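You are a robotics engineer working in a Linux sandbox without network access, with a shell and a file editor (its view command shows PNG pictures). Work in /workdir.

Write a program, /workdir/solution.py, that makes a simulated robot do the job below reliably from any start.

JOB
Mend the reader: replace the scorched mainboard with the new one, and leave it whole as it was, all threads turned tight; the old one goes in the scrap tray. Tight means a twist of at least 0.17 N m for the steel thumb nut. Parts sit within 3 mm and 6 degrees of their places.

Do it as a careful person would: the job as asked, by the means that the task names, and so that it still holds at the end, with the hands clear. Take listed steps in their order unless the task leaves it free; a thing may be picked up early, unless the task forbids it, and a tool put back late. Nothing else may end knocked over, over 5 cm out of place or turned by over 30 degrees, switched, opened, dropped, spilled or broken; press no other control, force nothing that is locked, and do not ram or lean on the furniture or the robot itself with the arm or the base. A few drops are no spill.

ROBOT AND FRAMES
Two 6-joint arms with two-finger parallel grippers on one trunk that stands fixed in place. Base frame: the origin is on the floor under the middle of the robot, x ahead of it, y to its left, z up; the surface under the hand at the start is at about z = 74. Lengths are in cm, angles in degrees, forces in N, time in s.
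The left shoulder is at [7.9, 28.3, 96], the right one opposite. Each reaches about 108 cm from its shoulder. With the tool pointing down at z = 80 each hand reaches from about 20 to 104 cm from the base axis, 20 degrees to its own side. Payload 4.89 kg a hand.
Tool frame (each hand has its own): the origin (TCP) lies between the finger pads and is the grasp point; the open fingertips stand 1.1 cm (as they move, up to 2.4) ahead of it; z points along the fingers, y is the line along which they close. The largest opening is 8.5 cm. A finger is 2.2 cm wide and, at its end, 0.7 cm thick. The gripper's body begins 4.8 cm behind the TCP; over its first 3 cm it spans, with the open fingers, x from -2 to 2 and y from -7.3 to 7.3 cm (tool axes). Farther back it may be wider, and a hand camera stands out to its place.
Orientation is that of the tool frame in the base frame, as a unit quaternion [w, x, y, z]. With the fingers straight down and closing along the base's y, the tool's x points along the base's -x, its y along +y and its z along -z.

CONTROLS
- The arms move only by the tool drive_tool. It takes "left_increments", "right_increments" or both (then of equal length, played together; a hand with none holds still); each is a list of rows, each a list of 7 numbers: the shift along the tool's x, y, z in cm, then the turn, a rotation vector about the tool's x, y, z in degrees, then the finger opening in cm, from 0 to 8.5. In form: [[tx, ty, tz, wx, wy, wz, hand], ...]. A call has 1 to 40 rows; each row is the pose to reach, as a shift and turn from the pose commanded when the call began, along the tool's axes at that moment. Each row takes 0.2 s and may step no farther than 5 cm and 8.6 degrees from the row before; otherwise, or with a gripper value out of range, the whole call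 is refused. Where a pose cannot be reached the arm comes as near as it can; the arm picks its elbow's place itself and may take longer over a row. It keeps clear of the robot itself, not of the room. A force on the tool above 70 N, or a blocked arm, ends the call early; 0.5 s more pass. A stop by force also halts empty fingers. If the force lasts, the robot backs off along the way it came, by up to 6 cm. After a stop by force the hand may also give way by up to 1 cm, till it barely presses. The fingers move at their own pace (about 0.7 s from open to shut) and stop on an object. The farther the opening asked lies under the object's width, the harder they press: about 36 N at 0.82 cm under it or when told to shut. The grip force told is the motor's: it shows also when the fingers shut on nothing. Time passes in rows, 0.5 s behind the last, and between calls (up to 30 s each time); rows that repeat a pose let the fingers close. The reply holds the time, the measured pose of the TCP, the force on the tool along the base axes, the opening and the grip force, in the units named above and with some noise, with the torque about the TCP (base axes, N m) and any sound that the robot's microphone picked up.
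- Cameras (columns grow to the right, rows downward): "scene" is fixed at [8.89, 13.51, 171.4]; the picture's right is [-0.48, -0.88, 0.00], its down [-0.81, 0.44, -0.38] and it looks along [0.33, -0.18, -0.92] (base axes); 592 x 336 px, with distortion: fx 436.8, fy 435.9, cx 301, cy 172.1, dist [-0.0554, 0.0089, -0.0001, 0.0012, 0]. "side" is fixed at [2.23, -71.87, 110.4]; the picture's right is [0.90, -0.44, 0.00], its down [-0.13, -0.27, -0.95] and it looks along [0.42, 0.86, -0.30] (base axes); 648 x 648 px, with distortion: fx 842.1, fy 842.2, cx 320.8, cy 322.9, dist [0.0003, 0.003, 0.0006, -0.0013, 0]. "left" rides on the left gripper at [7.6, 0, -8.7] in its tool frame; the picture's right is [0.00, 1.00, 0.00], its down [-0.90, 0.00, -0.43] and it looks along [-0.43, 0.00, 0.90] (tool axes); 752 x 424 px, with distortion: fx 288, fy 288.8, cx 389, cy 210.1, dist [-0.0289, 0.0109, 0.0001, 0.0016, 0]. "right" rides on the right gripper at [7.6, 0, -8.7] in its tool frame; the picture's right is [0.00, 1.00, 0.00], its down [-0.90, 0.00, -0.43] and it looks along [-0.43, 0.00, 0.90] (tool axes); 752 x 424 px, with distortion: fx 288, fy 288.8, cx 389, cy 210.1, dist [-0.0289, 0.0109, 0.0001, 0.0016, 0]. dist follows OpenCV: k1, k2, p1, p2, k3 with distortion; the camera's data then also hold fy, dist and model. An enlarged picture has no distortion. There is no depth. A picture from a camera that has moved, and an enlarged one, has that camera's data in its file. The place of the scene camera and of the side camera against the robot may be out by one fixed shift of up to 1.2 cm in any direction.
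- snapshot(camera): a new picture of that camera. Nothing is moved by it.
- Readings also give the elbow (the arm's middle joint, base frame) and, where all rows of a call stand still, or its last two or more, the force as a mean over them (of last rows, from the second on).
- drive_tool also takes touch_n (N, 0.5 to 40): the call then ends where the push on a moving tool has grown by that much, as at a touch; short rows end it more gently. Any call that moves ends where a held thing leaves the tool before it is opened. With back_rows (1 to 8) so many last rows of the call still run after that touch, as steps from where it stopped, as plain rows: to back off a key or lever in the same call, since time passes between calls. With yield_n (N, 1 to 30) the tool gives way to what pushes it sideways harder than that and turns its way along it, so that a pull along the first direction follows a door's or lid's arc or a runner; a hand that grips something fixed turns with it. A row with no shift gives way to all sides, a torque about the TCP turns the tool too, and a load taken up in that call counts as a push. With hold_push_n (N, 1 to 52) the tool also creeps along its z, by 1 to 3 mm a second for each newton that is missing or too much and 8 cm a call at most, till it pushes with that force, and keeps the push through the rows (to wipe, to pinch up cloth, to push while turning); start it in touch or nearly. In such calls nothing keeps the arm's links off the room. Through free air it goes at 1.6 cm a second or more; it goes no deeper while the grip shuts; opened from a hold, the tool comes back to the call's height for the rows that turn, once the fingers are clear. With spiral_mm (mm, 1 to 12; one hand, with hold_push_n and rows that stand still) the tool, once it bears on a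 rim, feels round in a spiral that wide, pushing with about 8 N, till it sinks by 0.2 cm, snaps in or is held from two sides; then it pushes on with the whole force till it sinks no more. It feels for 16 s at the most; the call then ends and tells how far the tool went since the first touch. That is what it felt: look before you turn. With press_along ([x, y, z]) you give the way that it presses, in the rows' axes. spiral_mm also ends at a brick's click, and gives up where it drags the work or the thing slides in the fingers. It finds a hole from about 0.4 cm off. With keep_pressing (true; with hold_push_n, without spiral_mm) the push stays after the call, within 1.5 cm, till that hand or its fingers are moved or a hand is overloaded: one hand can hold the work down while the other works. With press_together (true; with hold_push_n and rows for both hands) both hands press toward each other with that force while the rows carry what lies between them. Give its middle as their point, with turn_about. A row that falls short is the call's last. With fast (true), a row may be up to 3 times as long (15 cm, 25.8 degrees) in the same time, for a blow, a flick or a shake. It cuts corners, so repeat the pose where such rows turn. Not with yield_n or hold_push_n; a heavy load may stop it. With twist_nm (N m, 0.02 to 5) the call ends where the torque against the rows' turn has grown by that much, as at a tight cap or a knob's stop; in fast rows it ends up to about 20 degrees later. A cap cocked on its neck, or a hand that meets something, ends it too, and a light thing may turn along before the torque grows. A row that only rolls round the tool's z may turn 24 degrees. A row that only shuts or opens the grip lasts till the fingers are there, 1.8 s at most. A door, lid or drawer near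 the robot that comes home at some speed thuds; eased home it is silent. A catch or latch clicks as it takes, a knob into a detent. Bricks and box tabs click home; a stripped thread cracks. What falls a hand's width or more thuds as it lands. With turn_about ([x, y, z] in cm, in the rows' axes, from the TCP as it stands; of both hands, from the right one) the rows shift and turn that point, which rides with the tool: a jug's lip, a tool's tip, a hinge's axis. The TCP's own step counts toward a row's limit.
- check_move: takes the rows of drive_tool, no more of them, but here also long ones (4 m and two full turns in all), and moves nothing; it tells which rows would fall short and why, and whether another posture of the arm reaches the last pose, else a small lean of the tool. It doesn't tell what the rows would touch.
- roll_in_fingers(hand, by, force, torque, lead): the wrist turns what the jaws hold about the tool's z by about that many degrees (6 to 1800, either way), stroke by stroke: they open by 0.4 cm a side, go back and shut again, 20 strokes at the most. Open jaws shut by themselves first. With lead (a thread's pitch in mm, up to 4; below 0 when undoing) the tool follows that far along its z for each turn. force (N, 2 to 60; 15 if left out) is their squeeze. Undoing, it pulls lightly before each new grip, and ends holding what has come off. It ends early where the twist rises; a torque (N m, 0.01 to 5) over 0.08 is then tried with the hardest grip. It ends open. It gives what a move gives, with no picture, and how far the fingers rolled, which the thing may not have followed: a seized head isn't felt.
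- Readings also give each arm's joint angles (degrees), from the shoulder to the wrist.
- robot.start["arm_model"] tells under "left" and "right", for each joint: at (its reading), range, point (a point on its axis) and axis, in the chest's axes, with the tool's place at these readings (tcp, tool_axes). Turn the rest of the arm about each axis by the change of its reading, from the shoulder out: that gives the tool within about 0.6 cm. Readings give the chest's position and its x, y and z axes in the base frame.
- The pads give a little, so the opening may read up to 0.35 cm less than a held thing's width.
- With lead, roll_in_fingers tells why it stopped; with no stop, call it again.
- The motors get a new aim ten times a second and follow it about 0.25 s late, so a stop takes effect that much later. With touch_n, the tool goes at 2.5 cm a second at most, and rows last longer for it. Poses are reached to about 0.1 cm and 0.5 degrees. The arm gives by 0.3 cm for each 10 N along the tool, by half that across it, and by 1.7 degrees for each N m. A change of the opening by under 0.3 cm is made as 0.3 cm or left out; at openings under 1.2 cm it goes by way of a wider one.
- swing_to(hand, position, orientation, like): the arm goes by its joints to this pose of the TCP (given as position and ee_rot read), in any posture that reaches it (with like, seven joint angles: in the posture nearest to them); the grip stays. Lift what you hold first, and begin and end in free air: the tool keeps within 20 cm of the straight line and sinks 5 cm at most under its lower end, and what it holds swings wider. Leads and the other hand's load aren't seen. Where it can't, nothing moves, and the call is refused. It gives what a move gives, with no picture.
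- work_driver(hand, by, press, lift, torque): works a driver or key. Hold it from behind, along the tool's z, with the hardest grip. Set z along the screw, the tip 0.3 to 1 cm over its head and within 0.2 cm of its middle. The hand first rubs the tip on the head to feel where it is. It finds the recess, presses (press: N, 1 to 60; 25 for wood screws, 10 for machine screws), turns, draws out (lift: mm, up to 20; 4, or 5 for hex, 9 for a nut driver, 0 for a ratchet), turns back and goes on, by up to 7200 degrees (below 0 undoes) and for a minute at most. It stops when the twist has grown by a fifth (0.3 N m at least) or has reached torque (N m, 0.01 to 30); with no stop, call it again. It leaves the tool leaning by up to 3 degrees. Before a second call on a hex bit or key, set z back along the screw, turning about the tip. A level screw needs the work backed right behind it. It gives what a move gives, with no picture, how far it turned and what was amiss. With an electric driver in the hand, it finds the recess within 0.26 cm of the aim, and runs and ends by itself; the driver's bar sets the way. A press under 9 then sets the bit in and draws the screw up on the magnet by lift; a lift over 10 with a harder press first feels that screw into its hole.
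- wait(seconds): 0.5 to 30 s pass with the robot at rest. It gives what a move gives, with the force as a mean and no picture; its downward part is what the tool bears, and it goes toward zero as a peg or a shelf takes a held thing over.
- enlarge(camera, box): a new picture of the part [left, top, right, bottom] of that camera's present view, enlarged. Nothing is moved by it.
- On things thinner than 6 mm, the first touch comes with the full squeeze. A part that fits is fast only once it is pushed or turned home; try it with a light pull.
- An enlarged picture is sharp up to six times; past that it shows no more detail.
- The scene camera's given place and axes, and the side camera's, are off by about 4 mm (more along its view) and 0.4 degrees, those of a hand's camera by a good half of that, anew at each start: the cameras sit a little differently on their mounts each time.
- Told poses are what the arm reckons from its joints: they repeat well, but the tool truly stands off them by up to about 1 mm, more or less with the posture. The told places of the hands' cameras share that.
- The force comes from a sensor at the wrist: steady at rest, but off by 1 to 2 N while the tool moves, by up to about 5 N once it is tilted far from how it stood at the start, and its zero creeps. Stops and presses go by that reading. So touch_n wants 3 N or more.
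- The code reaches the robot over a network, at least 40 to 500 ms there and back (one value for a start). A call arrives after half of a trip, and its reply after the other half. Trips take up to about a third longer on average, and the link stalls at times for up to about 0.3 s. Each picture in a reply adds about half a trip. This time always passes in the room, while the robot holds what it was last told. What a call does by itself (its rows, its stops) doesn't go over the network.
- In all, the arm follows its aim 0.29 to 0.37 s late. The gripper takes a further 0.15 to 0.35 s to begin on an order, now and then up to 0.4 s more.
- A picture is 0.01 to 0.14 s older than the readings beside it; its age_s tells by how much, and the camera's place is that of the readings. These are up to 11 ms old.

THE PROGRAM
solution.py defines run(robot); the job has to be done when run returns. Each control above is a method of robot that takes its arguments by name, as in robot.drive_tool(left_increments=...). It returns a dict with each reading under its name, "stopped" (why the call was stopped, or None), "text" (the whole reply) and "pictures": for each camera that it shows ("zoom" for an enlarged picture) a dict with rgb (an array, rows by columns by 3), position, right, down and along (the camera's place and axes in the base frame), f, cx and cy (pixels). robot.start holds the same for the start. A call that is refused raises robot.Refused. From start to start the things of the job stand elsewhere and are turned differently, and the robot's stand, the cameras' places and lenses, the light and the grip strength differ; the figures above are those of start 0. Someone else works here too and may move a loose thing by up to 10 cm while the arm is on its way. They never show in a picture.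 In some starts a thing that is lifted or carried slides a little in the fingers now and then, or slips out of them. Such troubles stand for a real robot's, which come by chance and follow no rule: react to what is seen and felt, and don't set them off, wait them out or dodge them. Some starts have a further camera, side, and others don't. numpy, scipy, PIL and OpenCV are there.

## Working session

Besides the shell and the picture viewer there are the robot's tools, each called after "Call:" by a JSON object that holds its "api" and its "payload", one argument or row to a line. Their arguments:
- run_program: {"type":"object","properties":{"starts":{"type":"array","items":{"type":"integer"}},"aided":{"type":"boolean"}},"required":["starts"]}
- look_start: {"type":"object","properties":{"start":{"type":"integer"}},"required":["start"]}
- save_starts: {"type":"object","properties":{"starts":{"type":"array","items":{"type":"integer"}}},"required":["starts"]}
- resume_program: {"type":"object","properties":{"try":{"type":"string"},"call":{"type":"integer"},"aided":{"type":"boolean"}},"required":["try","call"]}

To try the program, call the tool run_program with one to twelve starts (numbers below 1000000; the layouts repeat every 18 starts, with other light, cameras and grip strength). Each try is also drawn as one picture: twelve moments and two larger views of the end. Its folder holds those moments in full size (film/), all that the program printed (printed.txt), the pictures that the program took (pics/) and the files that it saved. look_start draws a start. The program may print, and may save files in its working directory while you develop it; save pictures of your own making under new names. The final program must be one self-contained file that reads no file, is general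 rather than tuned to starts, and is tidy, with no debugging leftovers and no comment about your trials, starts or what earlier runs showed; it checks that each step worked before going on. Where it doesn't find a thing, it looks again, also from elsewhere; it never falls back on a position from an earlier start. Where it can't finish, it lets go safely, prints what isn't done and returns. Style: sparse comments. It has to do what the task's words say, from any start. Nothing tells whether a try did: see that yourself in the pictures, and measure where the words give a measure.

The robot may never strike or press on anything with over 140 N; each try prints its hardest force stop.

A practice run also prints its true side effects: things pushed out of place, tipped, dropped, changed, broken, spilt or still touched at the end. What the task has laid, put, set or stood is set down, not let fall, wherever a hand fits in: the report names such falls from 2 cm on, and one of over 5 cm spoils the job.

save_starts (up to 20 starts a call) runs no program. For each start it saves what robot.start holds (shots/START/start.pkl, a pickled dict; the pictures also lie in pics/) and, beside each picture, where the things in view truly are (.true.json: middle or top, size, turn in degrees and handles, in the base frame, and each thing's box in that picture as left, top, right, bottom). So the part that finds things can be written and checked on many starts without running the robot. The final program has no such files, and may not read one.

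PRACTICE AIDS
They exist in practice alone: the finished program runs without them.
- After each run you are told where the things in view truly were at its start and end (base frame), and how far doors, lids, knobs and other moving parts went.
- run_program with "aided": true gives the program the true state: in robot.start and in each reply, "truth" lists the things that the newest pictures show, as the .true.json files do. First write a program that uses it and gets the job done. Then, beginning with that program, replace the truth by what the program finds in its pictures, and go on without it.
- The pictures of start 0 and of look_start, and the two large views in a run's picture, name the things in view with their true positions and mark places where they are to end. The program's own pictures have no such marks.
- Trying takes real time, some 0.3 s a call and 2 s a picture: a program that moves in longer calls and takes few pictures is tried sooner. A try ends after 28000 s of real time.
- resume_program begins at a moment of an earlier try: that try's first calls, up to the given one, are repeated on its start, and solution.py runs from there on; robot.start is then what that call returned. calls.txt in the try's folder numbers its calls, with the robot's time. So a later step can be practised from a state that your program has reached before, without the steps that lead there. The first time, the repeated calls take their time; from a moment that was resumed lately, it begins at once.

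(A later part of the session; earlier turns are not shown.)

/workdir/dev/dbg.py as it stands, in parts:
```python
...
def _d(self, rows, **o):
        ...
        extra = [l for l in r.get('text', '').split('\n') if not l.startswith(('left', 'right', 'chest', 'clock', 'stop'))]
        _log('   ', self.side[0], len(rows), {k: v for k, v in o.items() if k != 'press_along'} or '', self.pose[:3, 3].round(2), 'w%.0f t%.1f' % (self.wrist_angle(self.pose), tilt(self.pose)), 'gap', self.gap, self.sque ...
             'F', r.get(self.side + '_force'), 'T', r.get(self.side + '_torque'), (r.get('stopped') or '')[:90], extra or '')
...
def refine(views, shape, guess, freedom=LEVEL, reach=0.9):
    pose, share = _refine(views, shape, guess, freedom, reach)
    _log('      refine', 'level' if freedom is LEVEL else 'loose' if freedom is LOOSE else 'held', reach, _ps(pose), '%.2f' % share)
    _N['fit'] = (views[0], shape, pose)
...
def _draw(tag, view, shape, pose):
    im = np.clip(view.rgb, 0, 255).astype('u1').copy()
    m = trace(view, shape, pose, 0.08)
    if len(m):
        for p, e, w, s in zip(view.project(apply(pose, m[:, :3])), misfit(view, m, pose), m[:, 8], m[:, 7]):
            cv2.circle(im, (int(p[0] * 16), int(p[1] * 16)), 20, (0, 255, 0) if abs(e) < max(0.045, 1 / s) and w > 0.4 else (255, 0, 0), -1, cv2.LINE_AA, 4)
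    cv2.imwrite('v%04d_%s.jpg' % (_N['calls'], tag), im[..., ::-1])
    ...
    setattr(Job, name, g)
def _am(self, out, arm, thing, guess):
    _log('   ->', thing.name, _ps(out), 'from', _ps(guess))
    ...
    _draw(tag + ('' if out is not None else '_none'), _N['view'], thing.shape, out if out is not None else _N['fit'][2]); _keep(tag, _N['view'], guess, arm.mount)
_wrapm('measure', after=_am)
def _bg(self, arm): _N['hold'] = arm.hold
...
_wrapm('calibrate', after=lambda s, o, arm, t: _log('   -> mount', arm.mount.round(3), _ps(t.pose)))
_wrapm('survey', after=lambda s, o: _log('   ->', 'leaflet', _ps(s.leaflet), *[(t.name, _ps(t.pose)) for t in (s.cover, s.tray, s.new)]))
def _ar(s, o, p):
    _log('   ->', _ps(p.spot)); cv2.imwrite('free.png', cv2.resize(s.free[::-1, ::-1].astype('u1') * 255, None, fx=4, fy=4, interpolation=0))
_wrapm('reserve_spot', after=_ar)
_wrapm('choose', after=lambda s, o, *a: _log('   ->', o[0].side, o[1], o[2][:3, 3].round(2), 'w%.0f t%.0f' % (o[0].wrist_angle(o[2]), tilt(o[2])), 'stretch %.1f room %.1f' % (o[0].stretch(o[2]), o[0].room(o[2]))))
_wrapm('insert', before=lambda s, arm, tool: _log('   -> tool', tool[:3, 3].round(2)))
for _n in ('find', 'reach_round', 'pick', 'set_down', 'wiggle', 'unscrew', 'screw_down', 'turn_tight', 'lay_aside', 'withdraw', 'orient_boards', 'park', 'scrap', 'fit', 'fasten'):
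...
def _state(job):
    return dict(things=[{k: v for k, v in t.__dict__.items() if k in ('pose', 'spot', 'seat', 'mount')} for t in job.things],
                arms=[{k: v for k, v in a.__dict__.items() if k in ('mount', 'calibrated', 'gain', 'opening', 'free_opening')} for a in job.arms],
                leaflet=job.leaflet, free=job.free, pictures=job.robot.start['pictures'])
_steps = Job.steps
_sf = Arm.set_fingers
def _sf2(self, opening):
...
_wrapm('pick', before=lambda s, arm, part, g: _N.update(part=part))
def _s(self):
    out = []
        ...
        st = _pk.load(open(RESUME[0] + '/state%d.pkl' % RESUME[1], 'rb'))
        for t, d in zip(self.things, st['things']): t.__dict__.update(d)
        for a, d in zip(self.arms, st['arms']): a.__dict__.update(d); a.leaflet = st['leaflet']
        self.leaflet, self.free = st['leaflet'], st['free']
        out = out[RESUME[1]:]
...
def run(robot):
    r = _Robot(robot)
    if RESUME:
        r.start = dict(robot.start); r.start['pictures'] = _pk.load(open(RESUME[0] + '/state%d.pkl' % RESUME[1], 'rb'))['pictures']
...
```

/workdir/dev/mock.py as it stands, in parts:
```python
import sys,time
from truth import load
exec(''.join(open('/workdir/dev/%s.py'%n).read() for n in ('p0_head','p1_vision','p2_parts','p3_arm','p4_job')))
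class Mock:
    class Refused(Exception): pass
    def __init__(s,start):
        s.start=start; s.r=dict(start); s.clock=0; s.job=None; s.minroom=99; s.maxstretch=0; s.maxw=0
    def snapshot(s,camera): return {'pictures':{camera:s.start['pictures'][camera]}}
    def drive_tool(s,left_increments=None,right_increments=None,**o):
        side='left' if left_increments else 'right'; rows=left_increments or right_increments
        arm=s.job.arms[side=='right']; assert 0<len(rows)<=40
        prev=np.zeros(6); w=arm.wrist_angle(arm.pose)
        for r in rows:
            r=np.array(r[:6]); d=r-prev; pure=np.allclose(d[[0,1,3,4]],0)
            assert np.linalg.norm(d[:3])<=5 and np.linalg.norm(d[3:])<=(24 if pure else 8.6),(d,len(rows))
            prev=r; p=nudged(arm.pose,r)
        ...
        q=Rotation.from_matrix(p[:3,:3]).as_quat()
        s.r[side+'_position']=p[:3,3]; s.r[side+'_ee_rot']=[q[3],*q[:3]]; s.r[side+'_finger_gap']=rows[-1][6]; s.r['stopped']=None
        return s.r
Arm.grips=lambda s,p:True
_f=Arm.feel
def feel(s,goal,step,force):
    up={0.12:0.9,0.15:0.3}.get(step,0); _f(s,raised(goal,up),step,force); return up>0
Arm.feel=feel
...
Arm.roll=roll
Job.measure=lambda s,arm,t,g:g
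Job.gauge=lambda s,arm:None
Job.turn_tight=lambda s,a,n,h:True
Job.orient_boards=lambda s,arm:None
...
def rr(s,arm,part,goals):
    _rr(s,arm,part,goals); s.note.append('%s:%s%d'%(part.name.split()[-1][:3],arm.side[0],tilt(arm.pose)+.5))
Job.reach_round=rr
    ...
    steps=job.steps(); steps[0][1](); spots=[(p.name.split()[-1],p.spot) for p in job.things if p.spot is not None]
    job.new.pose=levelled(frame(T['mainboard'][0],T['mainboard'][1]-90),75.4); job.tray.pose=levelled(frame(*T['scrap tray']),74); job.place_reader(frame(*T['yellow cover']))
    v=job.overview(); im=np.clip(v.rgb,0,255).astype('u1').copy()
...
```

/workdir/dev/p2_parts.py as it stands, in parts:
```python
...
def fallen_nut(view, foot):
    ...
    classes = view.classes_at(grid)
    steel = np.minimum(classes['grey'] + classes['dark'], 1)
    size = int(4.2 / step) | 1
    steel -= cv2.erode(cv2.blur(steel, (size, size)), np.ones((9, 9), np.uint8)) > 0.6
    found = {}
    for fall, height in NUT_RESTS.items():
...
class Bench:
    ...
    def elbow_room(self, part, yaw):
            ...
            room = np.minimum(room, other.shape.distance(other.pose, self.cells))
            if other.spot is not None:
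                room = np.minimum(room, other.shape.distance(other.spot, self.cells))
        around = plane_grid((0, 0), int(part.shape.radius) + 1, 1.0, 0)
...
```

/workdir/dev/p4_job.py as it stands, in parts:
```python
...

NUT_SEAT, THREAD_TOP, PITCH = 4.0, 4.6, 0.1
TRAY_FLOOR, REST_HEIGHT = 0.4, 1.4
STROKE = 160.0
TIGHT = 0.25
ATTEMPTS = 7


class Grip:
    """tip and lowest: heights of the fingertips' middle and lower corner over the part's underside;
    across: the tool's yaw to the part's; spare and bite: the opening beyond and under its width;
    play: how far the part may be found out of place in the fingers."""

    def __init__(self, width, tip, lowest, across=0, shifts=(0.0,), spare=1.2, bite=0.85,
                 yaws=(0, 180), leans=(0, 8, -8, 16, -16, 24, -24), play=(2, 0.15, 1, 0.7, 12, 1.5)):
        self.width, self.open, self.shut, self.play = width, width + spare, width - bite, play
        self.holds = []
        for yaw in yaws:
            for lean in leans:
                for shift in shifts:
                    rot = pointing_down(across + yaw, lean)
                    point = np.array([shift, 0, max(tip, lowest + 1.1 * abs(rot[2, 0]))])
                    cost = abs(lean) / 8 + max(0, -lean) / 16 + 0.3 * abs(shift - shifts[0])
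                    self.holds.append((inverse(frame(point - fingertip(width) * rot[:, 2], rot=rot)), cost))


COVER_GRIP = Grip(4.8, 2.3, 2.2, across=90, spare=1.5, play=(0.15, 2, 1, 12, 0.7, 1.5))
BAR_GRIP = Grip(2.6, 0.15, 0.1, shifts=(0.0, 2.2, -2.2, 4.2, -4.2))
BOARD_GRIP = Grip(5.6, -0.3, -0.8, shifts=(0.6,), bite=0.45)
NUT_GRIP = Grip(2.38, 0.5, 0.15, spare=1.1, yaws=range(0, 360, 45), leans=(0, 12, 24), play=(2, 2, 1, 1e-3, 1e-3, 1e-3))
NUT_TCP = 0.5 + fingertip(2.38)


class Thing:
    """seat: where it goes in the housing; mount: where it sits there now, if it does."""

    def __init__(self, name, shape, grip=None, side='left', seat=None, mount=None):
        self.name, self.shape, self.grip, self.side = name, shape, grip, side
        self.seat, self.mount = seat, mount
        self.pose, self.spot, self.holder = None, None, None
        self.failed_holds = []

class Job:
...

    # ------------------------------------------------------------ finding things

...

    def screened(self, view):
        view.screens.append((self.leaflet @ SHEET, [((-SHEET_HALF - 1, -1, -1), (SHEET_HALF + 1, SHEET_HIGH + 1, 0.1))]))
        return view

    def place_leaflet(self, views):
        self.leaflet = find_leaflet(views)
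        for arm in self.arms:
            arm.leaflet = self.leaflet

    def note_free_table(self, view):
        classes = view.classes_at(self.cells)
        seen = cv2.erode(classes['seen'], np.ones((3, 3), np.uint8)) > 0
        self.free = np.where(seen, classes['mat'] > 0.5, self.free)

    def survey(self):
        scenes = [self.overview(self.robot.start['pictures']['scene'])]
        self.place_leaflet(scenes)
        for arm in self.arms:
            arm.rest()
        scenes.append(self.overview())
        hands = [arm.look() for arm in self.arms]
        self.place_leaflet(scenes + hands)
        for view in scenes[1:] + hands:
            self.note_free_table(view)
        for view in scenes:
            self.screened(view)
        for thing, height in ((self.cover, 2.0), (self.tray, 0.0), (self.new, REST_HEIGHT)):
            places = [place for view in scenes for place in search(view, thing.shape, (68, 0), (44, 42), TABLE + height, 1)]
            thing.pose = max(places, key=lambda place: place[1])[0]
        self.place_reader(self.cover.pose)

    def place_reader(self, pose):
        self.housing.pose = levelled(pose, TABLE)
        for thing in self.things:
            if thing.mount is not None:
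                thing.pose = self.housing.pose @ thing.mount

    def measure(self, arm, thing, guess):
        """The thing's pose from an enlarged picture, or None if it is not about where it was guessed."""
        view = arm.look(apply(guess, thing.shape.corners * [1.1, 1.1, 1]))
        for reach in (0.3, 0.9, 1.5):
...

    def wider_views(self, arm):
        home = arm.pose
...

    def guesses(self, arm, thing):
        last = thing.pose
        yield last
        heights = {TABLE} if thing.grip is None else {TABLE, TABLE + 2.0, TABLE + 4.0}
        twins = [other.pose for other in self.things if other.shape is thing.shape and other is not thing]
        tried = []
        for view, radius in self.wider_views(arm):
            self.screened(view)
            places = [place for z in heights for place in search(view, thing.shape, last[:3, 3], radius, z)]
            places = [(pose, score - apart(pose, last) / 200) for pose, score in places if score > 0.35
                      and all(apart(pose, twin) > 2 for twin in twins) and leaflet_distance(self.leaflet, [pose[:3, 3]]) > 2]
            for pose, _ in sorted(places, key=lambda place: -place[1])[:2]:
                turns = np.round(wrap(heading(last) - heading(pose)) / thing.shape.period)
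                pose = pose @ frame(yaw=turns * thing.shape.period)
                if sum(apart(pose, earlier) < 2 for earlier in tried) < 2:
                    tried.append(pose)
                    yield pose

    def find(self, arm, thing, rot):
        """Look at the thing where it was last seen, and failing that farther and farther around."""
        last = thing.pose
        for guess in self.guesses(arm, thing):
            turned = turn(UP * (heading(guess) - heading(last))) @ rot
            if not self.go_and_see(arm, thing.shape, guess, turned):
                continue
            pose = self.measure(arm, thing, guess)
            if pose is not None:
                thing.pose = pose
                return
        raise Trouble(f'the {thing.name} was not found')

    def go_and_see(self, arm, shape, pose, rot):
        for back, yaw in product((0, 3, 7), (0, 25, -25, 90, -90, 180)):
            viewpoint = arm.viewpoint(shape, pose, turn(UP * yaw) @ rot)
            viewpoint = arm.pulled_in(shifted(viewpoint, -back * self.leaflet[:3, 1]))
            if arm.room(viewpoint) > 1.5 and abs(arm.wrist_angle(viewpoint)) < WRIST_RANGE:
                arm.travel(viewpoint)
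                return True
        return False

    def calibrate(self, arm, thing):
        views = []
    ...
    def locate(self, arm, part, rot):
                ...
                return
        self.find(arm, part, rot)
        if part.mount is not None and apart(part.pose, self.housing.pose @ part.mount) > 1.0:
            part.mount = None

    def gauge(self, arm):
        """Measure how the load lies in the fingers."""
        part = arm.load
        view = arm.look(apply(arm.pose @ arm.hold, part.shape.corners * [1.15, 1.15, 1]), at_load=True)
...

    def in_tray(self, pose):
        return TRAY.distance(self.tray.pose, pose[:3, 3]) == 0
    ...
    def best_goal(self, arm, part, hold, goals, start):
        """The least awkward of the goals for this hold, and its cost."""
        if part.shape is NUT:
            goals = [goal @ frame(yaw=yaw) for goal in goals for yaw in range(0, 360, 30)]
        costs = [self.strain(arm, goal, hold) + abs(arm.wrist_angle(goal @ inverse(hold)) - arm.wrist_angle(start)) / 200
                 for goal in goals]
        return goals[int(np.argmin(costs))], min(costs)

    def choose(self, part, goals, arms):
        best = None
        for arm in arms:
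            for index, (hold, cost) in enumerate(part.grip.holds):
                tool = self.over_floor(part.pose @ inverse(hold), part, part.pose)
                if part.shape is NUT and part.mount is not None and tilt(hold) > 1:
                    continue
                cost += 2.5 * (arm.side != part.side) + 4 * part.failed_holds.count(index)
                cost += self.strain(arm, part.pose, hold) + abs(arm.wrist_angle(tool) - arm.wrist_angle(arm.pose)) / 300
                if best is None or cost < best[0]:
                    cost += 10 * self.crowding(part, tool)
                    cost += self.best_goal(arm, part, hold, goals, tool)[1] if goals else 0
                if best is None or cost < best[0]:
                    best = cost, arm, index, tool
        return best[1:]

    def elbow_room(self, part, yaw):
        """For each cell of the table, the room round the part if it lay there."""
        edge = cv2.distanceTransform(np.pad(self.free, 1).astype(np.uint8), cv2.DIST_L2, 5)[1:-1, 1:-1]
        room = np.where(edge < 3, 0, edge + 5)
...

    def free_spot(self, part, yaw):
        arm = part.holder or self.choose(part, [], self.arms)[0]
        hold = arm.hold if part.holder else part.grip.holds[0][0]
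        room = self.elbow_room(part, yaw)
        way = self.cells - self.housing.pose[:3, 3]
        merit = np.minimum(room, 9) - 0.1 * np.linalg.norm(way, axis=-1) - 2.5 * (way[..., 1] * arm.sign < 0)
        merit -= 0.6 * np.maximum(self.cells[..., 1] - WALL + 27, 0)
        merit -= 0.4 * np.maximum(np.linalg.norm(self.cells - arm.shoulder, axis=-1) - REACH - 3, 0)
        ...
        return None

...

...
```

```bash
cd /workdir/dev && cat > e.py <<'E'
from ed import F
f=F('p2_parts')
f.between("    steel = np.minimum(classes['grey'] + classes['dark'], 1)\n","    found = {}","""    wide = cv2.erode(np.uint8(classes['grey'] + classes['dark'] > 0.5), np.ones((40, 40), np.uint8), borderValue=1)
    steel = classes['grey'] * (cv2.dilate(wide, np.ones((46, 46), np.uint8)) == 0)
""")
f.rep("""            if other.spot is not None:
                room = np.minimum(room, other.shape.distance(other.spot, self.cells))""","""            if other.spot is not None:
                room = np.minimum(room, other.shape.distance(other.spot, self.cells))""")

f=F('p4_job')
f.between("NUT_SEAT, THREAD_TOP","    # ------------------------------------------------------------ finding things",'''NUT_SEAT, THREAD_TOP, PITCH = 4.0, 4.6, 0.1
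TRAY_FLOOR = 0.4
STROKE = 160.0
TIGHT = 0.25
ATTEMPTS = 10
SLACK = 0.55  # how much higher than planned the fingers may take a part

# pose: the one that the part is taken to have; a makeshift grasp only serves to lay the part down anew
Grasp = namedtuple('Grasp', 'tool pose width cost makeshift')


class Grip:
    """How a flat part is taken by its edges.

    tip and lowest: heights of the fingertips' middle and lower corner over the part's underside;
    across: the tool's yaw to the part's; spare and bite: the opening beyond and under its width;
    play: how far the part may be found out of place in the fingers; edge: the height of its edges.
    """

    def __init__(self, width, tip, lowest, across=0, shifts=(0.0,), makeshifts=(), edge=None, spare=1.2, bite=0.85,
                 yaws=(0, 180), leans=(0, 8, -8, 16, -16, 24, -24), play=(2, 0.15, 1, 0.7, 12, 1.5)):
        self.width, self.spare, self.bite, self.edge, self.play = width, spare, bite, edge, play
        self.open, self.shut, self.makeshifts = width + spare, width - bite, makeshifts
        self.holds = []
        for yaw, lean, shift in product(yaws, leans, shifts + makeshifts):
            rot = pointing_down(across + yaw, lean)
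            point = np.array([shift, 0, max(tip, lowest + 1.1 * abs(rot[2, 0]))])
            cost = abs(lean) / 8 + max(0, -lean) / 16 + 0.3 * abs(shift - shifts[0])
            self.holds.append((frame(point - fingertip(width) * rot[:, 2], rot=rot), cost, shift))

    def grasps(self, part):
        """All grasps; for a part that lies aslant also those with the jaws nearer to level."""
        slant = np.degrees(np.arcsin(part.pose[2, 1]))
        for share in (0, 0.4, 0.7, 0.85, 1) if self.edge and part.astray and abs(slant) > 5 else (0,):
            pose, width = part.pose, self.width
            if share:
                width = width * np.cos(np.radians(share * slant)) + self.edge * abs(np.sin(np.radians(share * slant)))
                low_edge = frame((0, -np.sign(slant) * self.width / 2, self.edge), rot=turn([-share * slant, 0, 0]))
                pose = pose @ low_edge @ frame((0, np.sign(slant) * width / 2, -self.edge))
            for tool, cost, shift in self.holds:
                makeshift = share > 0 or shift in self.makeshifts
                if part.astray or not makeshift:
                    yield Grasp(pose @ tool, pose, width, cost + 2 * makeshift + share, makeshift)


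class NutGrip(Grip):
    def grasps(self, nut):
        """For a nut that has fallen over, grasps from which a lean of the hand turns it toward upright."""
        if tilt(nut.pose) < 20:
            upright = [grasp for grasp in super().grasps(nut) if grasp.tool[2, 2] < -0.999]
            yield from super().grasps(nut) if nut.mount is None else upright
            return
        middle, axis = apply(nut.pose, UP), nut.pose[:3, 2]
        swing = min(tilt(nut.pose), 78) - 22
        bearings = range(0, 360, 45) if tilt(nut.pose) > 160 else [np.degrees(np.arctan2(axis[1], axis[0]))]
        for bearing, (yaw, first, last) in product(bearings, ((180, -22, swing), (0, swing, -22))):
            rot = pointing_down(bearing + yaw, first)
            tool = frame(middle - (fingertip(self.width) - 0.3) * rot[:, 2], rot=rot)
            pose = frame(middle, rot=rot @ pointing_down(0, last).T) @ frame(-1.1 * UP)
            yield Grasp(tool, pose, self.width, first / 50, True)


COVER_GRIP = Grip(4.8, 2.3, 2.2, across=90, spare=1.5, play=(0.15, 2, 1, 12, 0.7, 1.5))
BAR_GRIP = Grip(2.6, 0.15, 0.1, shifts=(0.0, 2.2, -2.2, 4.2, -4.2), edge=0.8)
BOARD_GRIP = Grip(5.6, -0.3, -0.8, shifts=(0.6,), makeshifts=(-0.3, 1.8, 3.0), edge=0.4, bite=0.6)
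NUT_GRIP = NutGrip(2.38, 0.5, 0.15, spare=1.1, yaws=range(0, 360, 45), leans=(0, 12, 24), play=(2, 2, 1, 1e-3, 1e-3, 1e-3))
NUT_TCP = 0.5 + fingertip(2.38)


class Thing:
    """seat: where it goes in the housing; mount: where it sits there now, if it does;
    spot: the place kept for it on the table; astray: it fell, or was not where it had been left."""

    def __init__(self, name, shape, grip=None, side='left', seat=None, mount=None):
        self.name, self.shape, self.grip, self.side = name, shape, grip, side
        self.seat, self.mount = seat, mount
        self.pose, self.spot, self.holder = None, None, None
        self.astray, self.misses = False, []


class Job:
    def __init__(self, robot):
        self.robot = robot
        self.housing = Thing('housing', HOUSING)
        self.tray = Thing('scrap tray', TRAY)
        self.rest = Thing('spare rest', REST)
        self.cover = Thing('cover', COVER, COVER_GRIP, seat=frame(UP * 2.0), mount=frame(UP * 2.0))
        self.bar = Thing('clamp bar', BAR, BAR_GRIP, seat=frame(UP * 2.7), mount=frame(UP * 2.7))
        self.old = Thing('scorched board', BOARD, BOARD_GRIP, 'right', mount=frame(UP * 1.6))
        self.new = Thing('new board', BOARD, BOARD_GRIP, 'right', seat=frame(UP * 1.6))
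        self.nuts = [Thing(f'{name} thumb nut', NUT, NUT_GRIP, seat=frame((x, 0, THREAD_TOP)), mount=frame((x, 0, NUT_SEAT)))
                     for name, x in zip(('first', 'second'), STUDS)]
        self.bench = Bench([self.housing, self.tray, self.rest, self.cover, self.bar, self.old, self.new, *self.nuts])
        self.arms = [Arm(robot, side, self.bench) for side in ('left', 'right')]

''')
f.between("    def screened(self, view):","    def wider_views(self, arm):",'''    def screened(self, view):
        sheet = (-SHEET_HALF - 1, -1, -1), (SHEET_HALF + 1, SHEET_HIGH + 1, 0.1)
        view.screens.append((self.bench.leaflet @ SHEET, [sheet]))
        return view

    def survey(self):
        scenes = [self.overview(self.robot.start['pictures']['scene'])]
        self.bench.leaflet = find_leaflet(scenes)
        for arm in self.arms:
            arm.rest()
        scenes.append(self.overview())
        hands = [arm.look() for arm in self.arms]
        self.bench.leaflet = find_leaflet(scenes + hands)
        for view in scenes[1:] + hands:
            self.bench.note_free_table(view)
        self.bench.trace_outline()
        for view in scenes:
            self.screened(view)
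        for thing, height in ((self.cover, 2.0), (self.tray, 0.0), (self.new, REST.face)):
            places = [place for view in scenes for place in search(view, thing.shape, (68, 0), (44, 42), TABLE + height, 1)]
            thing.pose = max(places, key=lambda place: place[1])[0]
        self.rest.pose = levelled(self.new.pose, TABLE)
        self.place_reader(self.cover.pose)

    def place_reader(self, pose):
        self.housing.pose = levelled(pose, TABLE)
        for thing in self.bench.things:
            if thing.mount is not None:
                thing.pose = self.housing.pose @ thing.mount

    def stray_nut(self, view, nut, guess):
        """Find the nut on whatever turns out to lie under it."""
        view.screens += [(other.pose, other.shape.boxes) for other in self.bench.others(nut)]
        foot = guess[:3, 3]
        for _ in range(3):
            pose = fallen_nut(view, foot)
            if pose is None:
                return None
            middle = apply(pose, UP)
            on_stud = min(apart(pose, self.housing.pose @ other.seat) for other in self.nuts) < 0.7
            floor = TABLE + THREAD_TOP if on_stud else float(self.bench.ground(middle, nut))
            if abs(floor - foot[2]) < 0.05:
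                break
            foot = view.along_ray(middle, floor + 1) - UP
        return standing_nut(view, pose) if tilt(pose) < 1 else pose

    def measure(self, arm, thing, guess):
        """The thing's pose from an enlarged picture, or None if it is not about where it was guessed."""
        view = arm.look(apply(guess, thing.shape.corners * ([1.3, 1.3, 1] if thing.astray else [1.1, 1.1, 1])))
        if thing.shape is NUT:
            return self.stray_nut(view, thing, guess) if thing.astray else standing_nut(view, guess)
        pose = lying_pose(view, thing.shape, guess, thing.astray)
        if pose is not None and thing.shape is BOARD and is_scorched(view, pose) != (thing is self.old):
            return None
        return pose

''')
f.between("    def guesses(self, arm, thing):","    def calibrate(self, arm, thing):",'''    def guesses(self, arm, thing):
        last = thing.pose
        yield last
        thing.astray = thing.grip is not None and thing.mount is None
        heights = {TABLE} if thing.grip is None else {TABLE, TABLE + 2.0, TABLE + 4.0}
        twins = [other.pose for other in self.bench.others(thing) if other.shape is thing.shape]
        tried = []
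        for view, radius in self.wider_views(arm):
            self.screened(view)
            places = [place for z in heights for place in search(view, thing.shape, last[:3, 3], radius, z)]
            places = [(pose, score - apart(pose, last) / 200) for pose, score in places
                      if score > 0.3 and all(apart(pose, twin) > 2 for twin in twins) and self.bench.inland(pose[:3, 3]) > -3
                      and leaflet_distance(self.bench.leaflet, [pose[:3, 3]]) > 2]
            for pose, _ in sorted(places, key=lambda place: -place[1])[:2]:
                turns = np.round(wrap(heading(last) - heading(pose)) / thing.shape.period)
                pose = pose @ frame(yaw=turns * thing.shape.period)
                if sum(apart(pose, earlier) < 2 for earlier in tried) < 2:
                    tried.append(pose)
                    yield pose

    def find(self, arm, thing, rot):
        """Look at the thing where it was last seen, and failing that farther and farther around."""
        if thing.shape is NUT and tilt(thing.pose) > 1:
            thing.pose = frame(apply(thing.pose, UP) - UP)
        last = thing.pose
        for guess in self.guesses(arm, thing):
            turned = turn(UP * (heading(guess) - heading(last))) @ rot
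            if not self.go_and_see(arm, thing.shape, guess, turned):
                continue
            pose = self.measure(arm, thing, guess)
            if pose is not None:
                thing.pose = pose
                return
        raise Trouble(f'the {thing.name} was not found')

    def go_and_see(self, arm, shape, pose, rot):
        """Go where the part is seen well; a load stays over the table if it can."""
        for inland, back, yaw in product((5, -99), (0, 3, 7), (0, 25, -25, 60, -60, 90, -90, 180)):
            viewpoint = arm.viewpoint(shape, pose, turn(UP * yaw) @ rot)
            viewpoint = arm.pulled_in(shifted(viewpoint, -back * self.bench.leaflet[:3, 1]))
            if (arm.room(viewpoint) > 1.5 and abs(arm.wrist_angle(viewpoint)) < WRIST_RANGE
                    and (not arm.load or self.bench.inland(viewpoint[:3, 3]) > inland)):
                arm.travel(viewpoint)
                return True
        return False

''')
f.between("        self.find(arm, part, rot)\n        if part.mount is not None and apart","    def gauge(self, arm):",'''        self.find(arm, part, rot)
        if part.mount is not None and apart(part.pose, self.housing.pose @ part.mount) > 1.0:
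            part.mount, part.astray = None, True
        if part is self.new and not part.astray and abs(part.pose[2, 3] - TABLE - REST.face) < 0.2:
            self.rest.pose = levelled(part.pose, TABLE)

''')
f.between("    def in_tray(self, pose):","    def free_spot(self, part, yaw):",'''    def sinking(self, part, tool, width, margin):
        """How far the hand would stand in the table or in other things."""
        points = apply(tool, hand_points(width, width + part.grip.spare))
        return max(0.0, (self.bench.ground(points, part, margin) - points[:, 2]).max() + 0.08)

    def over_floor(self, part, tool, width):
        return raised(tool, min(self.sinking(part, tool, width, 0.1), SLACK))

    def crowding(self, part, tool, width):
        hard, near = (self.sinking(part, tool, width, margin) for margin in (0.1, 0.5))
        return 2 * min(hard, SLACK) + 20 * np.sqrt(max(0.0, hard - SLACK)) + min(near - hard, 1.5)

    def strain(self, arm, pose, tool):
        """What speaks against holding a part in this pose and lifting it from there."""
        high = raised(tool, max(0.0, TABLE + 6.8 - pose[2, 3]))
        wrist_range = WRIST_RANGE - 10 - 60 * (1 + tool[2, 2])
        return (10 * max(0, arm.stretch(high) - REACH + 0.1) + 2 * max(0, 3 - min(arm.room(tool), arm.room(high)))
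                + max(0, abs(arm.wrist_angle(tool)) - wrist_range))

    def best_goal(self, arm, part, hold, goals, start):
        """The least awkward of the goals for this hold, and its cost."""
        if part.shape is NUT:
            goals = [goal @ frame(yaw=yaw) for goal in goals for yaw in range(0, 360, 30)]
        tools = [goal @ inverse(hold) for goal in goals]
        costs = [self.strain(arm, goal, tool) + abs(arm.wrist_angle(tool) - arm.wrist_angle(start)) / 200
                 + max(0.0, self.crowding(part, tool, part.grip.width) - 2 * SLACK) for goal, tool in zip(goals, tools)]
        return goals[int(np.argmin(costs))], min(costs)

    def choose(self, part, goals, arms):
        """The arm and the grasp that suit the part's place and one of its goals best."""
        options = []
        for grasp in part.grip.grasps(part):
            tip = grasp.tool @ frame(UP * 2)
            misses = sum(np.linalg.norm(miss[:3, 3] - tip[:3, 3]) < 0.8 and abs(miss[:3, 1] @ tip[:3, 1]) > 0.997
                         for miss in part.misses)
            cost = grasp.cost + 6 * misses + self.crowding(part, grasp.tool, grasp.width)
            options += [(cost + 2.5 * (arm.side != part.side) + self.strain(arm, grasp.pose, grasp.tool)
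                         + abs(arm.wrist_angle(grasp.tool) - arm.wrist_angle(arm.pose)) / 300, arm, grasp) for arm in arms]
        best = np.inf, None, None
        for cost, arm, grasp in sorted(options, key=lambda option: option[0]):
            if cost < best[0] and goals and not grasp.makeshift:
                cost += self.best_goal(arm, part, inverse(grasp.tool) @ grasp.pose, goals, grasp.tool)[1]
            if cost < best[0]:
                best = cost, arm, grasp
        return best[1:]

''')
f.between("    def free_spot(self, part, yaw):","    def parking_pose(self, arm):",'''    def free_spot(self, part, yaw):
        arm = part.holder or self.choose(part, [], self.arms)[0]
        hold = arm.hold if part.holder else inverse(part.grip.holds[0][0])
        cells, room = self.bench.cells, self.bench.elbow_room(part, yaw)
        way = cells - self.housing.pose[:3, 3]
        merit = np.minimum(room, 9) - 0.1 * np.linalg.norm(way, axis=-1) - 2.5 * (way[..., 1] * arm.sign < 0)
        merit -= 0.6 * np.maximum(cells[..., 1] - WALL + 27, 0)
        merit -= 0.4 * np.maximum(np.linalg.norm(cells - arm.shoulder, axis=-1) - REACH - 3, 0)
        behind = apply(inverse(self.bench.leaflet), cells)[..., 1] > 4
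        merit[(room < 2) | behind | (cells[..., 0] < 30) | (cells[..., 1] < -28)] = -np.inf
        for index in np.argsort(-merit, axis=None)[:np.isfinite(merit).sum()]:
            spot = frame(cells.reshape(-1, 3)[index], yaw)
            tools = [raised(pose, 2) @ inverse(hold) for pose in both_ways(spot)]
            if all(30 < arm.stretch(tool) < REACH - 4 and arm.room(tool) > 5 for tool in tools):
                return spot
        return None

    def reserve_spot(self, part):
        """Find the part a place on the table; if room is short, take one that was kept for another."""
        for _ in range(2):
            for turned in (0, 90, 45, -45):
                part.spot = self.free_spot(part, heading(part.pose) + turned)
                if part.spot is not None:
                    return
            for other in self.bench.things:
                other.spot = None
        raise Trouble(f'there is no free place for the {part.name}')

''')
f.between("    def look_at(self, part, goals):","    def scrap(self, part):",'''    def look_at(self, part, goals):
        arm, grasp = self.choose(part, goals(), self.arms)
        for other in self.arms:
            if other is not arm:
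                other.rest()
        arm.opening = arm.free_opening = part.grip.open
        self.locate(arm, part, pointing_down(tool_yaw(grasp.tool)) if part.astray else grasp.tool[:3, :3])
        return arm

    def reach_round(self, arm, part, goals):
        """Bring the open fingers down round the part, with a last look just above it."""
        grasp = self.choose(part, goals(), [arm])[1]
        if arm.stretch(grasp.tool) > REACH + 0.3:
            raise Trouble(f'the {part.name} is out of reach')
        arm.opening = grasp.width + part.grip.spare
        jaws = grasp.tool[:3, 1]
        height = part.shape.size[2] + 3.2 - (grasp.tool[2, 3] - grasp.pose[2, 3]) + 5 * abs(jaws[2])
        above = max(height, 2.0) * (UP - jaws[2] * jaws) + UP * grasp.makeshift * 2
        hover = shifted(grasp.tool, above)
        arm.travel(hover)
        blocked = arm.pose[2, 3] > hover[2, 3] + 0.3 and arm.feel(hover, 0.45, 5)
        if not blocked and not grasp.makeshift:
            astray, part.astray = part.astray, False
            pose, part.astray = self.measure(arm, part, part.pose), astray
            if pose is None or apart(pose, part.pose) > 1.0:
                raise Trouble(f'the {part.name} is no longer where it was')
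            grasp = grasp._replace(tool=pose @ inverse(part.pose) @ grasp.tool, pose=pose)
            part.pose = pose
        if not blocked:
            tool = self.over_floor(part, grasp.tool, grasp.width)
            arm.align(shifted(tool, above))
            blocked = arm.feel(tool, 0.25, 5) and arm.pose[2, 3] > grasp.tool[2, 3] + SLACK
        if blocked:
            part.misses.append(grasp.tool @ frame(UP * 2))
            raise Trouble(f'the fingers met something on the way to the {part.name}')
        return grasp

    def pick(self, arm, part, goals):
        grasp = self.reach_round(arm, part, goals)
        if part.shape is NUT and part.mount is not None:
            self.unscrew(arm, part)
            grasp = grasp._replace(pose=part.pose)
        else:
            arm.set_fingers(grasp.width - part.grip.bite)
            if not arm.grips(grasp.width, part.grip.width):
                part.misses.append(grasp.tool @ frame(UP * 2))
                raise Trouble(f'the fingers did not get hold of the {part.name}')
        mount, part.mount, part.holder, part.astray = part.mount, None, arm, grasp.makeshift
        arm.load, arm.hold = part, inverse(arm.pose) @ grasp.pose
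        if arm.feel(arm.lifted(arm.pose), 0.4, 7):
            arm.let_go()
            part.mount = mount
            part.misses.append(grasp.tool @ frame(UP * 2))
            raise Trouble(f'the {part.name} did not come away')

    def release(self, arm):
        opening = arm.load.grip.open
        arm.let_go()
        arm.set_fingers(opening)
        arm.travel(arm.pose)

    def set_down(self, arm, goal):
        part = arm.load
        tool = self.over_floor(part, goal @ inverse(arm.hold), part.grip.width)
        doubt = 2.5 if part.astray else 0.8
        arm.travel(tool)
        if arm.feel(raised(tool, doubt), 0.35, 5) or not arm.feel(raised(tool, -doubt), 0.12, 4):
            self.bench.free &= part.shape.distance(goal, self.bench.cells) > 0
            part.spot = None
            raise Trouble(f'the {part.name} did not meet a level place')
        self.release(arm)
        part.pose = goal

    def park(self, part):
        def goals():
            return [] if part.spot is None else both_ways(part.spot)

        def put(arm):
            goal = self.parking_pose(arm)
            self.go_and_see(arm, part.shape, goal, (goal @ inverse(arm.hold))[:3, :3])
            self.gauge(arm)
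            self.bench.note_free_table(arm.look())
            if (~self.bench.free[part.shape.distance(goal, self.bench.cells) < 1.0]).sum() > 2:
                part.spot = None
                raise Trouble(f'the place for the {part.name} is not free')
            self.set_down(arm, goal)
            return True

        def done():
            room = min(other.shape.distance(other.pose, apply(part.pose, part.shape.corners)).min()
                       for other in self.bench.others(part))
            return part.mount is None and part.pose[2, 3] < TABLE + 0.3 and tilt(part.pose) < 2 and room > 3

        self.transfer(part, goals, put, done)
        part.spot = None

''')
f.rep('''            return part.mount is None and inside.all()''','''            return inside.all() and (not part.astray or len(part.misses) > 2)''')
f.between("            if part.shape is NUT:\n                return apart(off","    def wiggle(self, arm, radius):",'''            if part.shape is NUT:
                return part.mount is not None and apart(off, np.eye(4)) < 0.3
            return (apart(off, np.eye(4)) < 0.25 and abs(off[2, 3]) < 0.2
                    and tilt(off) < 1.6 and abs(heading(off)) < 4)

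        self.transfer(part, goals, put, done)
        part.mount = part.seat

    def insert(self, arm, tool):
        part = arm.load
        if arm.stretch(arm.lifted(tool)) > REACH + 0.3:
            raise Trouble(f'the reader is out of reach with the {part.name}')
        arm.travel(tool)
        arm.align(arm.lifted(tool))
        if not arm.feel(raised(tool, -0.7), 0.15, 5):
            raise Trouble(f'the {part.name} did not meet its seat')
        for radius in (0.08, 0.16, 0.26):
            if arm.pose[2, 3] > tool[2, 3] + 0.26:
                self.wiggle(arm, radius)
        if arm.pose[2, 3] > tool[2, 3] + 0.3:
            raise Trouble(f'the {part.name} did not go down into its place')
        self.release(arm)
        part.mount, part.pose = part.seat, self.housing.pose @ part.seat

''')
f.rep("for _ in range(2 * ATTEMPTS):","for _ in range(3 * ATTEMPTS):")
f.between("    def transfer(self, part, goals, put, done):","    def turn_tight(self",'''    def transfer(self, part, goals, put, done):
        def step(troubles):
            if part.holder and (part.astray or troubles % 3 == 2):
                self.lay_aside(part.holder)
            if not part.holder:
                arm = self.look_at(part, goals)
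                if done():
                    return True
                self.pick(arm, part, goals)
            return not part.astray and put(part.holder)

        self.persist(step)
        part.astray, part.misses = False, []

    # ------------------------------------------------------------ the thumb nuts

    def regrip(self, arm, nut, wrist):
        """Open, roll to this wrist angle and shut again on the nut."""
        angle = arm.wrist_angle(arm.pose) - wrist
        sink = arm.pose[2, 3] - (TABLE + nut.mount[2, 3] + NUT_TCP)
        count = int(abs(angle) / 23.5) + 1
        shares = [0] + [k / count for k in range(1, count + 1)] + [1, 1]
        rows = [[0, 0, sink * share, 0, 0, angle * share, NUT_GRIP.open] for share in shares]
        rows[-1][6] = arm.opening = NUT_GRIP.shut
        arm.drive(rows)
        if not arm.grips(NUT_GRIP.width, NUT_GRIP.width):
            raise Trouble(f'the fingers did not get hold of the {nut.name}')

    @staticmethod
    def note_turn(nut, angle):
        """Keep count of where the nut stands on its thread."""
        height = np.clip(nut.mount[2, 3] - PITCH * angle / 360, NUT_SEAT, THREAD_TOP)
        nut.mount = frame((*nut.seat[:2, 3], height))

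    def unscrew(self, arm, nut):
        self.regrip(arm, nut, -STROKE)
        arm.roll(-35, 2.5, **arm.press_options(10))
        for _ in range(11):
            self.regrip(arm, nut, -STROKE)
            arm.roll(-2 * STROKE, 23.5, -PITCH * 2 * STROKE / 360)
            self.note_turn(nut, -2 * STROKE)
            if nut.mount[2, 3] > THREAD_TOP - 0.1 and not arm.feel(raised(arm.pose, 0.5), 0.1, 3):
                nut.pose = frame(arm.pose[:3, 3] - UP * NUT_TCP)
                return
        raise Trouble(f'the {nut.name} did not come off')

''')
f.between("    def turn_tight(self","    # ------------------------------------------------------------ the whole",'''    def turn_tight(self, arm, nut):
        """Turn in small steps and read the twist at rest, bearing down so that the housing stays put."""
        arm.set_fingers(NUT_GRIP.open)
        slack = arm.twist
        self.regrip(arm, nut, arm.wrist_angle(arm.pose) % 90)
        twists = [0.0]
        while len(twists) < 25 and arm.pose[2, 3] > TABLE + nut.mount[2, 3] + NUT_TCP - 0.35:
            arm.roll(2, 2, GIVE * (np.clip(60 * twists[-1], 3, 10) - arm.push))
            twists.append(arm.twist - slack)
            if min(twists[-2:]) > TIGHT:
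                return True
        return np.sort(twists)[-3:].min() > TIGHT - 0.04

    def screw_down(self, arm, nut):
        """Tell whether the nut became tight within the turns that its thread has."""
        for _ in range(11):
            self.regrip(arm, nut, STROKE)
            step = 23.5 if nut.mount[2, 3] > NUT_SEAT + 0.2 else 9.0
            met = arm.roll(2 * STROKE, step, twist_nm=0.1, **arm.press_options(4))
            self.note_turn(nut, STROKE - arm.wrist_angle(arm.pose))
            if met and self.turn_tight(arm, nut):
                return nut.mount[2, 3] < NUT_SEAT + 0.2
        return False

    def fasten(self, nut):
        def goals():
            return [nut.pose]

        def step(troubles):
            if nut.mount is None:
                self.fit(nut)
            arm = self.look_at(nut, goals)
            if nut.mount is None:
                return False
            self.reach_round(arm, nut, goals)
            tight = self.screw_down(arm, nut)
            self.withdraw()
            if not tight:
                self.park(nut)
                raise Trouble(f'the {nut.name} did not run down its thread to the cover')
            return True

        self.persist(step)

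''')
E
python e.py && grep -n "self\.leaflet\|self\.free\b\|self\.cells\|self\.things\|neighbours\|CARRY\|REST_HEIGHT\|failed_holds" p4_job.py p3_arm.py
```

```text
(no output)
```

```bash
cd /workdir/dev && cat > e.py <<'E'
from ed import F
f=F('p4_job')
f.rep('''            upright = [grasp for grasp in super().grasps(nut) if grasp.tool[2, 2] < -0.999]
            yield from super().grasps(nut) if nut.mount is None else upright
''','''            yield from (grasp for grasp in super().grasps(nut) if nut.mount is None or tilt(grasp.tool) > 179)
''')
f.rep('''            floor = TABLE + THREAD_TOP if on_stud else float(self.bench.ground(middle, nut))''',
'''            floor = TABLE + (nut.seat if nut.mount is None else nut.mount)[2, 3] if on_stud else self.bench.ground(middle, nut)''')
f.between("    def measure(self, arm, thing, guess):","        if pose is not None and thing.shape is BOARD",'''    def measure(self, arm, thing, guess, anyhow=False):
        """The thing's pose from an enlarged picture, or None if it is not about where it was guessed."""
        margin = 1.3 if anyhow else 1.1
        view = arm.look(apply(guess, thing.shape.corners * [margin, margin, 1]))
        if thing.shape is NUT:
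            return self.stray_nut(view, thing, guess) if anyhow else standing_nut(view, guess)
        pose = lying_pose(view, thing.shape, guess, anyhow)
''')
f.rep("thing.astray = thing.grip is not None and thing.mount is None","thing.astray = thing.grip is not None")
f.rep('''            pose = self.measure(arm, thing, guess)
            if pose is not None:
                thing.pose = pose
                return
        raise''','''            pose = self.measure(arm, thing, guess, thing.astray)
            if pose is not None:
                thing.pose, thing.astray = pose, thing.astray and thing.mount is None
                return
        raise''')
f.rep('''            astray, part.astray = part.astray, False
            pose, part.astray = self.measure(arm, part, part.pose), astray
''','''            pose = self.measure(arm, part, part.pose)
''')
f.rep("arm.opening = grasp.width + part.grip.spare","arm.opening = arm.free_opening = grasp.width + part.grip.spare")
f.rep("above = max(height, 2.0) * (UP - jaws[2] * jaws) + UP * grasp.makeshift * 2","above = (max(height, 1.8) + 2 * grasp.makeshift) * (UP - jaws[2] * jaws)")
f.rep("            part.mount = mount\n","            part.mount = part.seat if part.shape is NUT else mount\n")
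f.rep('''        part = arm.load
        self.set_down(arm, self.parking_pose(arm))''','''        part = arm.load
        part.astray = True
        self.set_down(arm, self.parking_pose(arm))''')
f.rep('''            self.cover.mount = None
            return''','''            self.cover.mount, self.cover.astray = None, True
            return''')

f=F('dbg')
f.rep("t%.1f' % (self.wrist_angle(self.pose), tilt(self.pose))","t%.1f' % (self.wrist_angle(self.pose), 180 - tilt(self.pose))")
f.between("def _am(self","_wrapm('measure'",'''def _am(self, out, arm, thing, guess, anyhow=False):
    _log('   ->', thing.name, _ps(out), 'from', _ps(guess), 'anyhow' * anyhow)
    tag = thing.name.split()[-1] + 'A' * anyhow
    _draw(tag + ('' if out is not None else '_none'), _N['view'], thing.shape, out if out is not None else guess); _keep(tag, _N['view'], guess, arm.mount)
''')
f.rep("""    m = trace(view, shape, pose, 0.08)
    if len(m):""","""    m = trace(view, shape, pose, 0.08)
    if shape is NUT and tilt(pose) > 1:
        cv2.arrowedLine(im, *[tuple(int(c) for c in p) for p in view.project(apply(pose, [UP, 3 * UP]))], (255, 0, 255), 2)
    elif len(m):""")
f.rep("_ps(s.leaflet)","_ps(s.bench.leaflet)").rep("s.free[::-1","s.bench.free[::-1")
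f.between("_wrapm('choose'","_wrapm('insert'","""_wrapm('choose', after=lambda s, o, p, *a: _log('   ->', o[0].side, 'MAKESHIFT' * o[1].makeshift, o[1].tool[:3, 3].round(2), 'w%.0f t%.0f' % (o[0].wrist_angle(o[1].tool), 180 - tilt(o[1].tool)), 'width %.2f cost %.1f crowd %.1f sink %.2f stretch %.1f room %.1f' % (o[1].width, o[1].cost, s.crowding(p, o[1].tool, o[1].width), s.sinking(p, o[1].tool, o[1].width, 0.1), o[0].stretch(o[1].tool), o[0].room(o[1].tool))))
""")
f.rep("for t in job.things]","for t in job.bench.things]").rep("leaflet=job.leaflet, free=job.free,","leaflet=job.bench.leaflet, free=job.bench.free, outline=job.bench.outline,")
f.between("_sf = Arm.set_fingers","def _s(self):",'''_ARMED = {'rows': None, 'left': 0}
def _arm_drop(s, arm, part, goals):
    _ARMED['rows'] = None
    if _ARMED['left'] > 0 and not part.astray:
        _ARMED['left'] -= 1; _ARMED['rows'] = int(_N['rng'].integers(6, 50))
_wrapm('pick', before=_arm_drop)
_d0 = Arm.drive
def _dd(self, rows, **o):
    if self.load and _ARMED['rows'] is not None and not self.load.astray and 'hold_push_n' not in o:
        k = _ARMED['rows']; _ARMED['rows'] -= len(rows)
        if k < len(rows):
            _ARMED['rows'] = None; print('DROP', self.load.name, 'call', _N['calls']); _log('DROP', self.load.name, k, 'of', len(rows))
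            rows = [[*r[:6], self.gap + 0.4 if i >= k else r[6]] for i, r in enumerate(rows[:k + 8])]
            rows += [rows[-1]] * min(3, 40 - len(rows))
    return _d0(self, rows, **o)
Arm.drive = _dd
''')
f.rep("            f()\n","            _ARMED.update(left=DROPS * (i in DROPSTEPS), rows=None)\n            f()\n")
f.rep("zip(self.things, st['things'])","zip(self.bench.things, st['things'])").rep("; a.leaflet = st['leaflet']","").rep("self.leaflet, self.free = st['leaflet'], st['free']","self.bench.leaflet, self.bench.free, self.bench.outline = st['leaflet'], st['free'], st['outline']")
f.rep("    r = _Robot(robot)\n","    r = _Robot(robot); _N['rng'] = np.random.default_rng(int(abs(robot.start['pictures']['scene']['position'][0]) * 1000) + SEED if not RESUME else SEED)\n")
f.rep("""    _log('      refine',""","""    if not _N.get('quiet'): _log('      refine',""")
open('build.py','w').write('''import sys
parts=''.join(open('/workdir/dev/%s.py'%n).read() for n in ('p0_head','p1_vision','p2_parts','p3_arm','p4_job'))
a=sys.argv[1:]
if a and a[0]=='final': open('/workdir/solution.py','w').write(parts)
else:
    o=dict(x.split('=') for x in a)
    res=(('/workdir/runs/'+o['run'],int(o['step'])) if 'run' in o else None)
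    open('/workdir/solution.py','w').write(parts+'\\nRESUME=%r\\nSTOP=%s\\nDROPS=%s\\nDROPSTEPS=%s\\nSEED=%s\\n'%(res,o.get('stop','None'),o.get('drops',0),o.get('dropsteps','range(11)'),o.get('seed',0))+open('/workdir/dev/dbg.py').read())
''')
f=F('mock')
f.rep("Arm.grips=lambda s,p:True","Arm.grips=lambda s,a,b:True").rep("s.r['stopped']=None","s.r['stopped']=None; s.r[side+'_grasp_force']=30")
f.rep("{0.12:0.9,0.15:0.3}","{0.12:0.8,0.15:0.7}").rep("lambda s,arm,t,g:g","lambda s,arm,t,g,a=False:g").rep("lambda s,a,n,h:True","lambda s,a,n:n.mount[2,3]<4.01")
f.rep("    _rr(s,arm,part,goals); s.note.append('%s:%s%d'%(part.name.split()[-1][:3],arm.side[0],tilt(arm.pose)+.5))","    g=_rr(s,arm,part,goals); c=s.crowding(part,g.tool,g.width); s.note.append('%s:%s%d'%(part.name.split()[-1][:3],arm.side[0],180.5-tilt(arm.pose))+('(%.1f)'%c if c else '')); return g")
f.s=f.s.replace("job.things","job.bench.things").replace("job.tray.pose=lev","job.rest.pose=levelled(job.new.pose,74); job.tray.pose=lev"); open(f.n,'w').write(f.s)
E
python e.py && python mock.py $(seq 0 17)
```

```text
0 clock 613 room 2.8 stretch 70.5 w 160 cpu 10 nut:l0 nut:l0 cov:l0 bar:l0 boa:r0 boa:r0 bar:l0 cov:l0 nut:l0 nut:l0 nut:l0 nut:l0
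1 clock 614 room 2.6 stretch 69.3 w 160 cpu 10 nut:l0 nut:l0 cov:l0 bar:l0 boa:r0 boa:r0 bar:l0 cov:l0 nut:l0 nut:l0 nut:l0 nut:l0
2 clock 607 room 3.8 stretch 65.4 w 160 cpu 10 nut:l0 nut:l0 cov:l0 bar:l0 boa:r0 boa:r0 bar:l0 cov:l0 nut:l0 nut:l0 nut:l0 nut:l0
3 clock 617 room 1.7 stretch 73.4 w 160 cpu 9 nut:l0 nut:l0 cov:l0 bar:l0 boa:r0 boa:r0 bar:l0 cov:l0 nut:l0 nut:l0 nut:l0 nut:l0
4 clock 606 room 3.5 stretch 60.3 w 160 cpu 9 nut:l0 nut:l0 cov:l0 bar:l0 boa:r0 boa:r0 bar:l0 cov:l0 nut:l0 nut:l0 nut:l0 nut:l0
5 clock 602 room 2.5 stretch 56.4 w 160 cpu 10 nut:l0 nut:l0 cov:l0 bar:l0 boa:r0 boa:r0 bar:l0 cov:l0 nut:l0 nut:l0 nut:l0 nut:l0
6 clock 609 room 1.7 stretch 77.4 w 160 cpu 10 nut:l0 nut:l0 cov:l0 bar:l0 boa:r0 boa:r0 bar:l0 cov:l0 nut:l0 nut:l0 nut:l0 nut:l0
7 clock 619 room 3.6 stretch 72.1 w 160 cpu 11 nut:l0 nut:l0 cov:l0 bar:l0 boa:r0 boa:r0 bar:l0 cov:l0 nut:l0 nut:l0 nut:l0 nut:l0
8 clock 608 room 3.4 stretch 74.8 w 160 cpu 10 nut:l0 nut:l0 cov:l0 bar:l0 boa:r0 boa:r0 bar:l0 cov:l0 nut:l0 nut:l0 nut:l0 nut:l0
9 clock 628 room 2.8 stretch 73.0 w 161 cpu 11 nut:l0 nut:l0 cov:l0 bar:l0 boa:r0 boa:r0 bar:l0 cov:l0 nut:l0 nut:l0 nut:l0 nut:l0
10 clock 611 room 4.3 stretch 74.3 w 160 cpu 10 nut:l0 nut:l0 cov:l0 bar:l0 boa:r0 boa:r0 bar:l0 cov:l0 nut:l0 nut:l0 nut:l0 nut:l0
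11 clock 631 room 1.6 stretch 81.1 w 160 cpu 10 nut:l0 nut:l0 cov:l0 bar:l0 boa:r0 boa:r16 bar:l0 cov:l0 nut:l0 nut:l0 nut:l0 nut:l0
12 clock 611 room 0.3 stretch 63.9 w 160 cpu 10 nut:l0 nut:l0 cov:l0 bar:l0 boa:r0 boa:r0 bar:l0 cov:l0 nut:l0 nut:l0 nut:l0 nut:l0
13 clock 616 room 1.0 stretch 69.4 w 160 cpu 10 nut:l0 nut:l0 cov:l0 bar:l0 boa:r0 boa:r0 bar:l0 cov:l0 nut:l0 nut:l0 nut:l0 nut:l0
14 clock 608 room 3.5 stretch 72.8 w 160 cpu 10 nut:l0 nut:l0 cov:l0 bar:l0 boa:r0 boa:r0 bar:l0 cov:l0 nut:l0 nut:l0 nut:l0 nut:l0
Trying again: the second thumb nut is out of reach.
Trying again: the second thumb nut is out of reach.
Trying again: the second thumb nut is out of reach.
Trying again: the second thumb nut is out of reach.
Trying again: the second thumb nut is out of reach.
Trying again: the second thumb nut is out of reach.
Trying again: the second thumb nut is out of reach.
Trying again: the second thumb nut is out of reach.
Trying again: the second thumb nut is out of reach.
FAIL take off the second thumb nut the second thumb nut is out of reach
15 clock 141 room 4.3 stretch 81.1 w 160 cpu 10 nut:l0
16 clock 613 room 2.8 stretch 71.2 w 160 cpu 9 nut:l0 nut:l0 cov:l0 bar:l0 boa:r0 boa:r0 bar:l0 cov:l0 nut:l0 nut:l0 nut:l0 nut:l0
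17 clock 612 room 1.3 stretch 79.8 w 160 cpu 9 nut:l0 nut:l0 cov:l0 bar:l0 boa:r0 boa:r0 bar:l0 cov:l0 nut:l0 nut:l0 nut:l0 nut:l0
```

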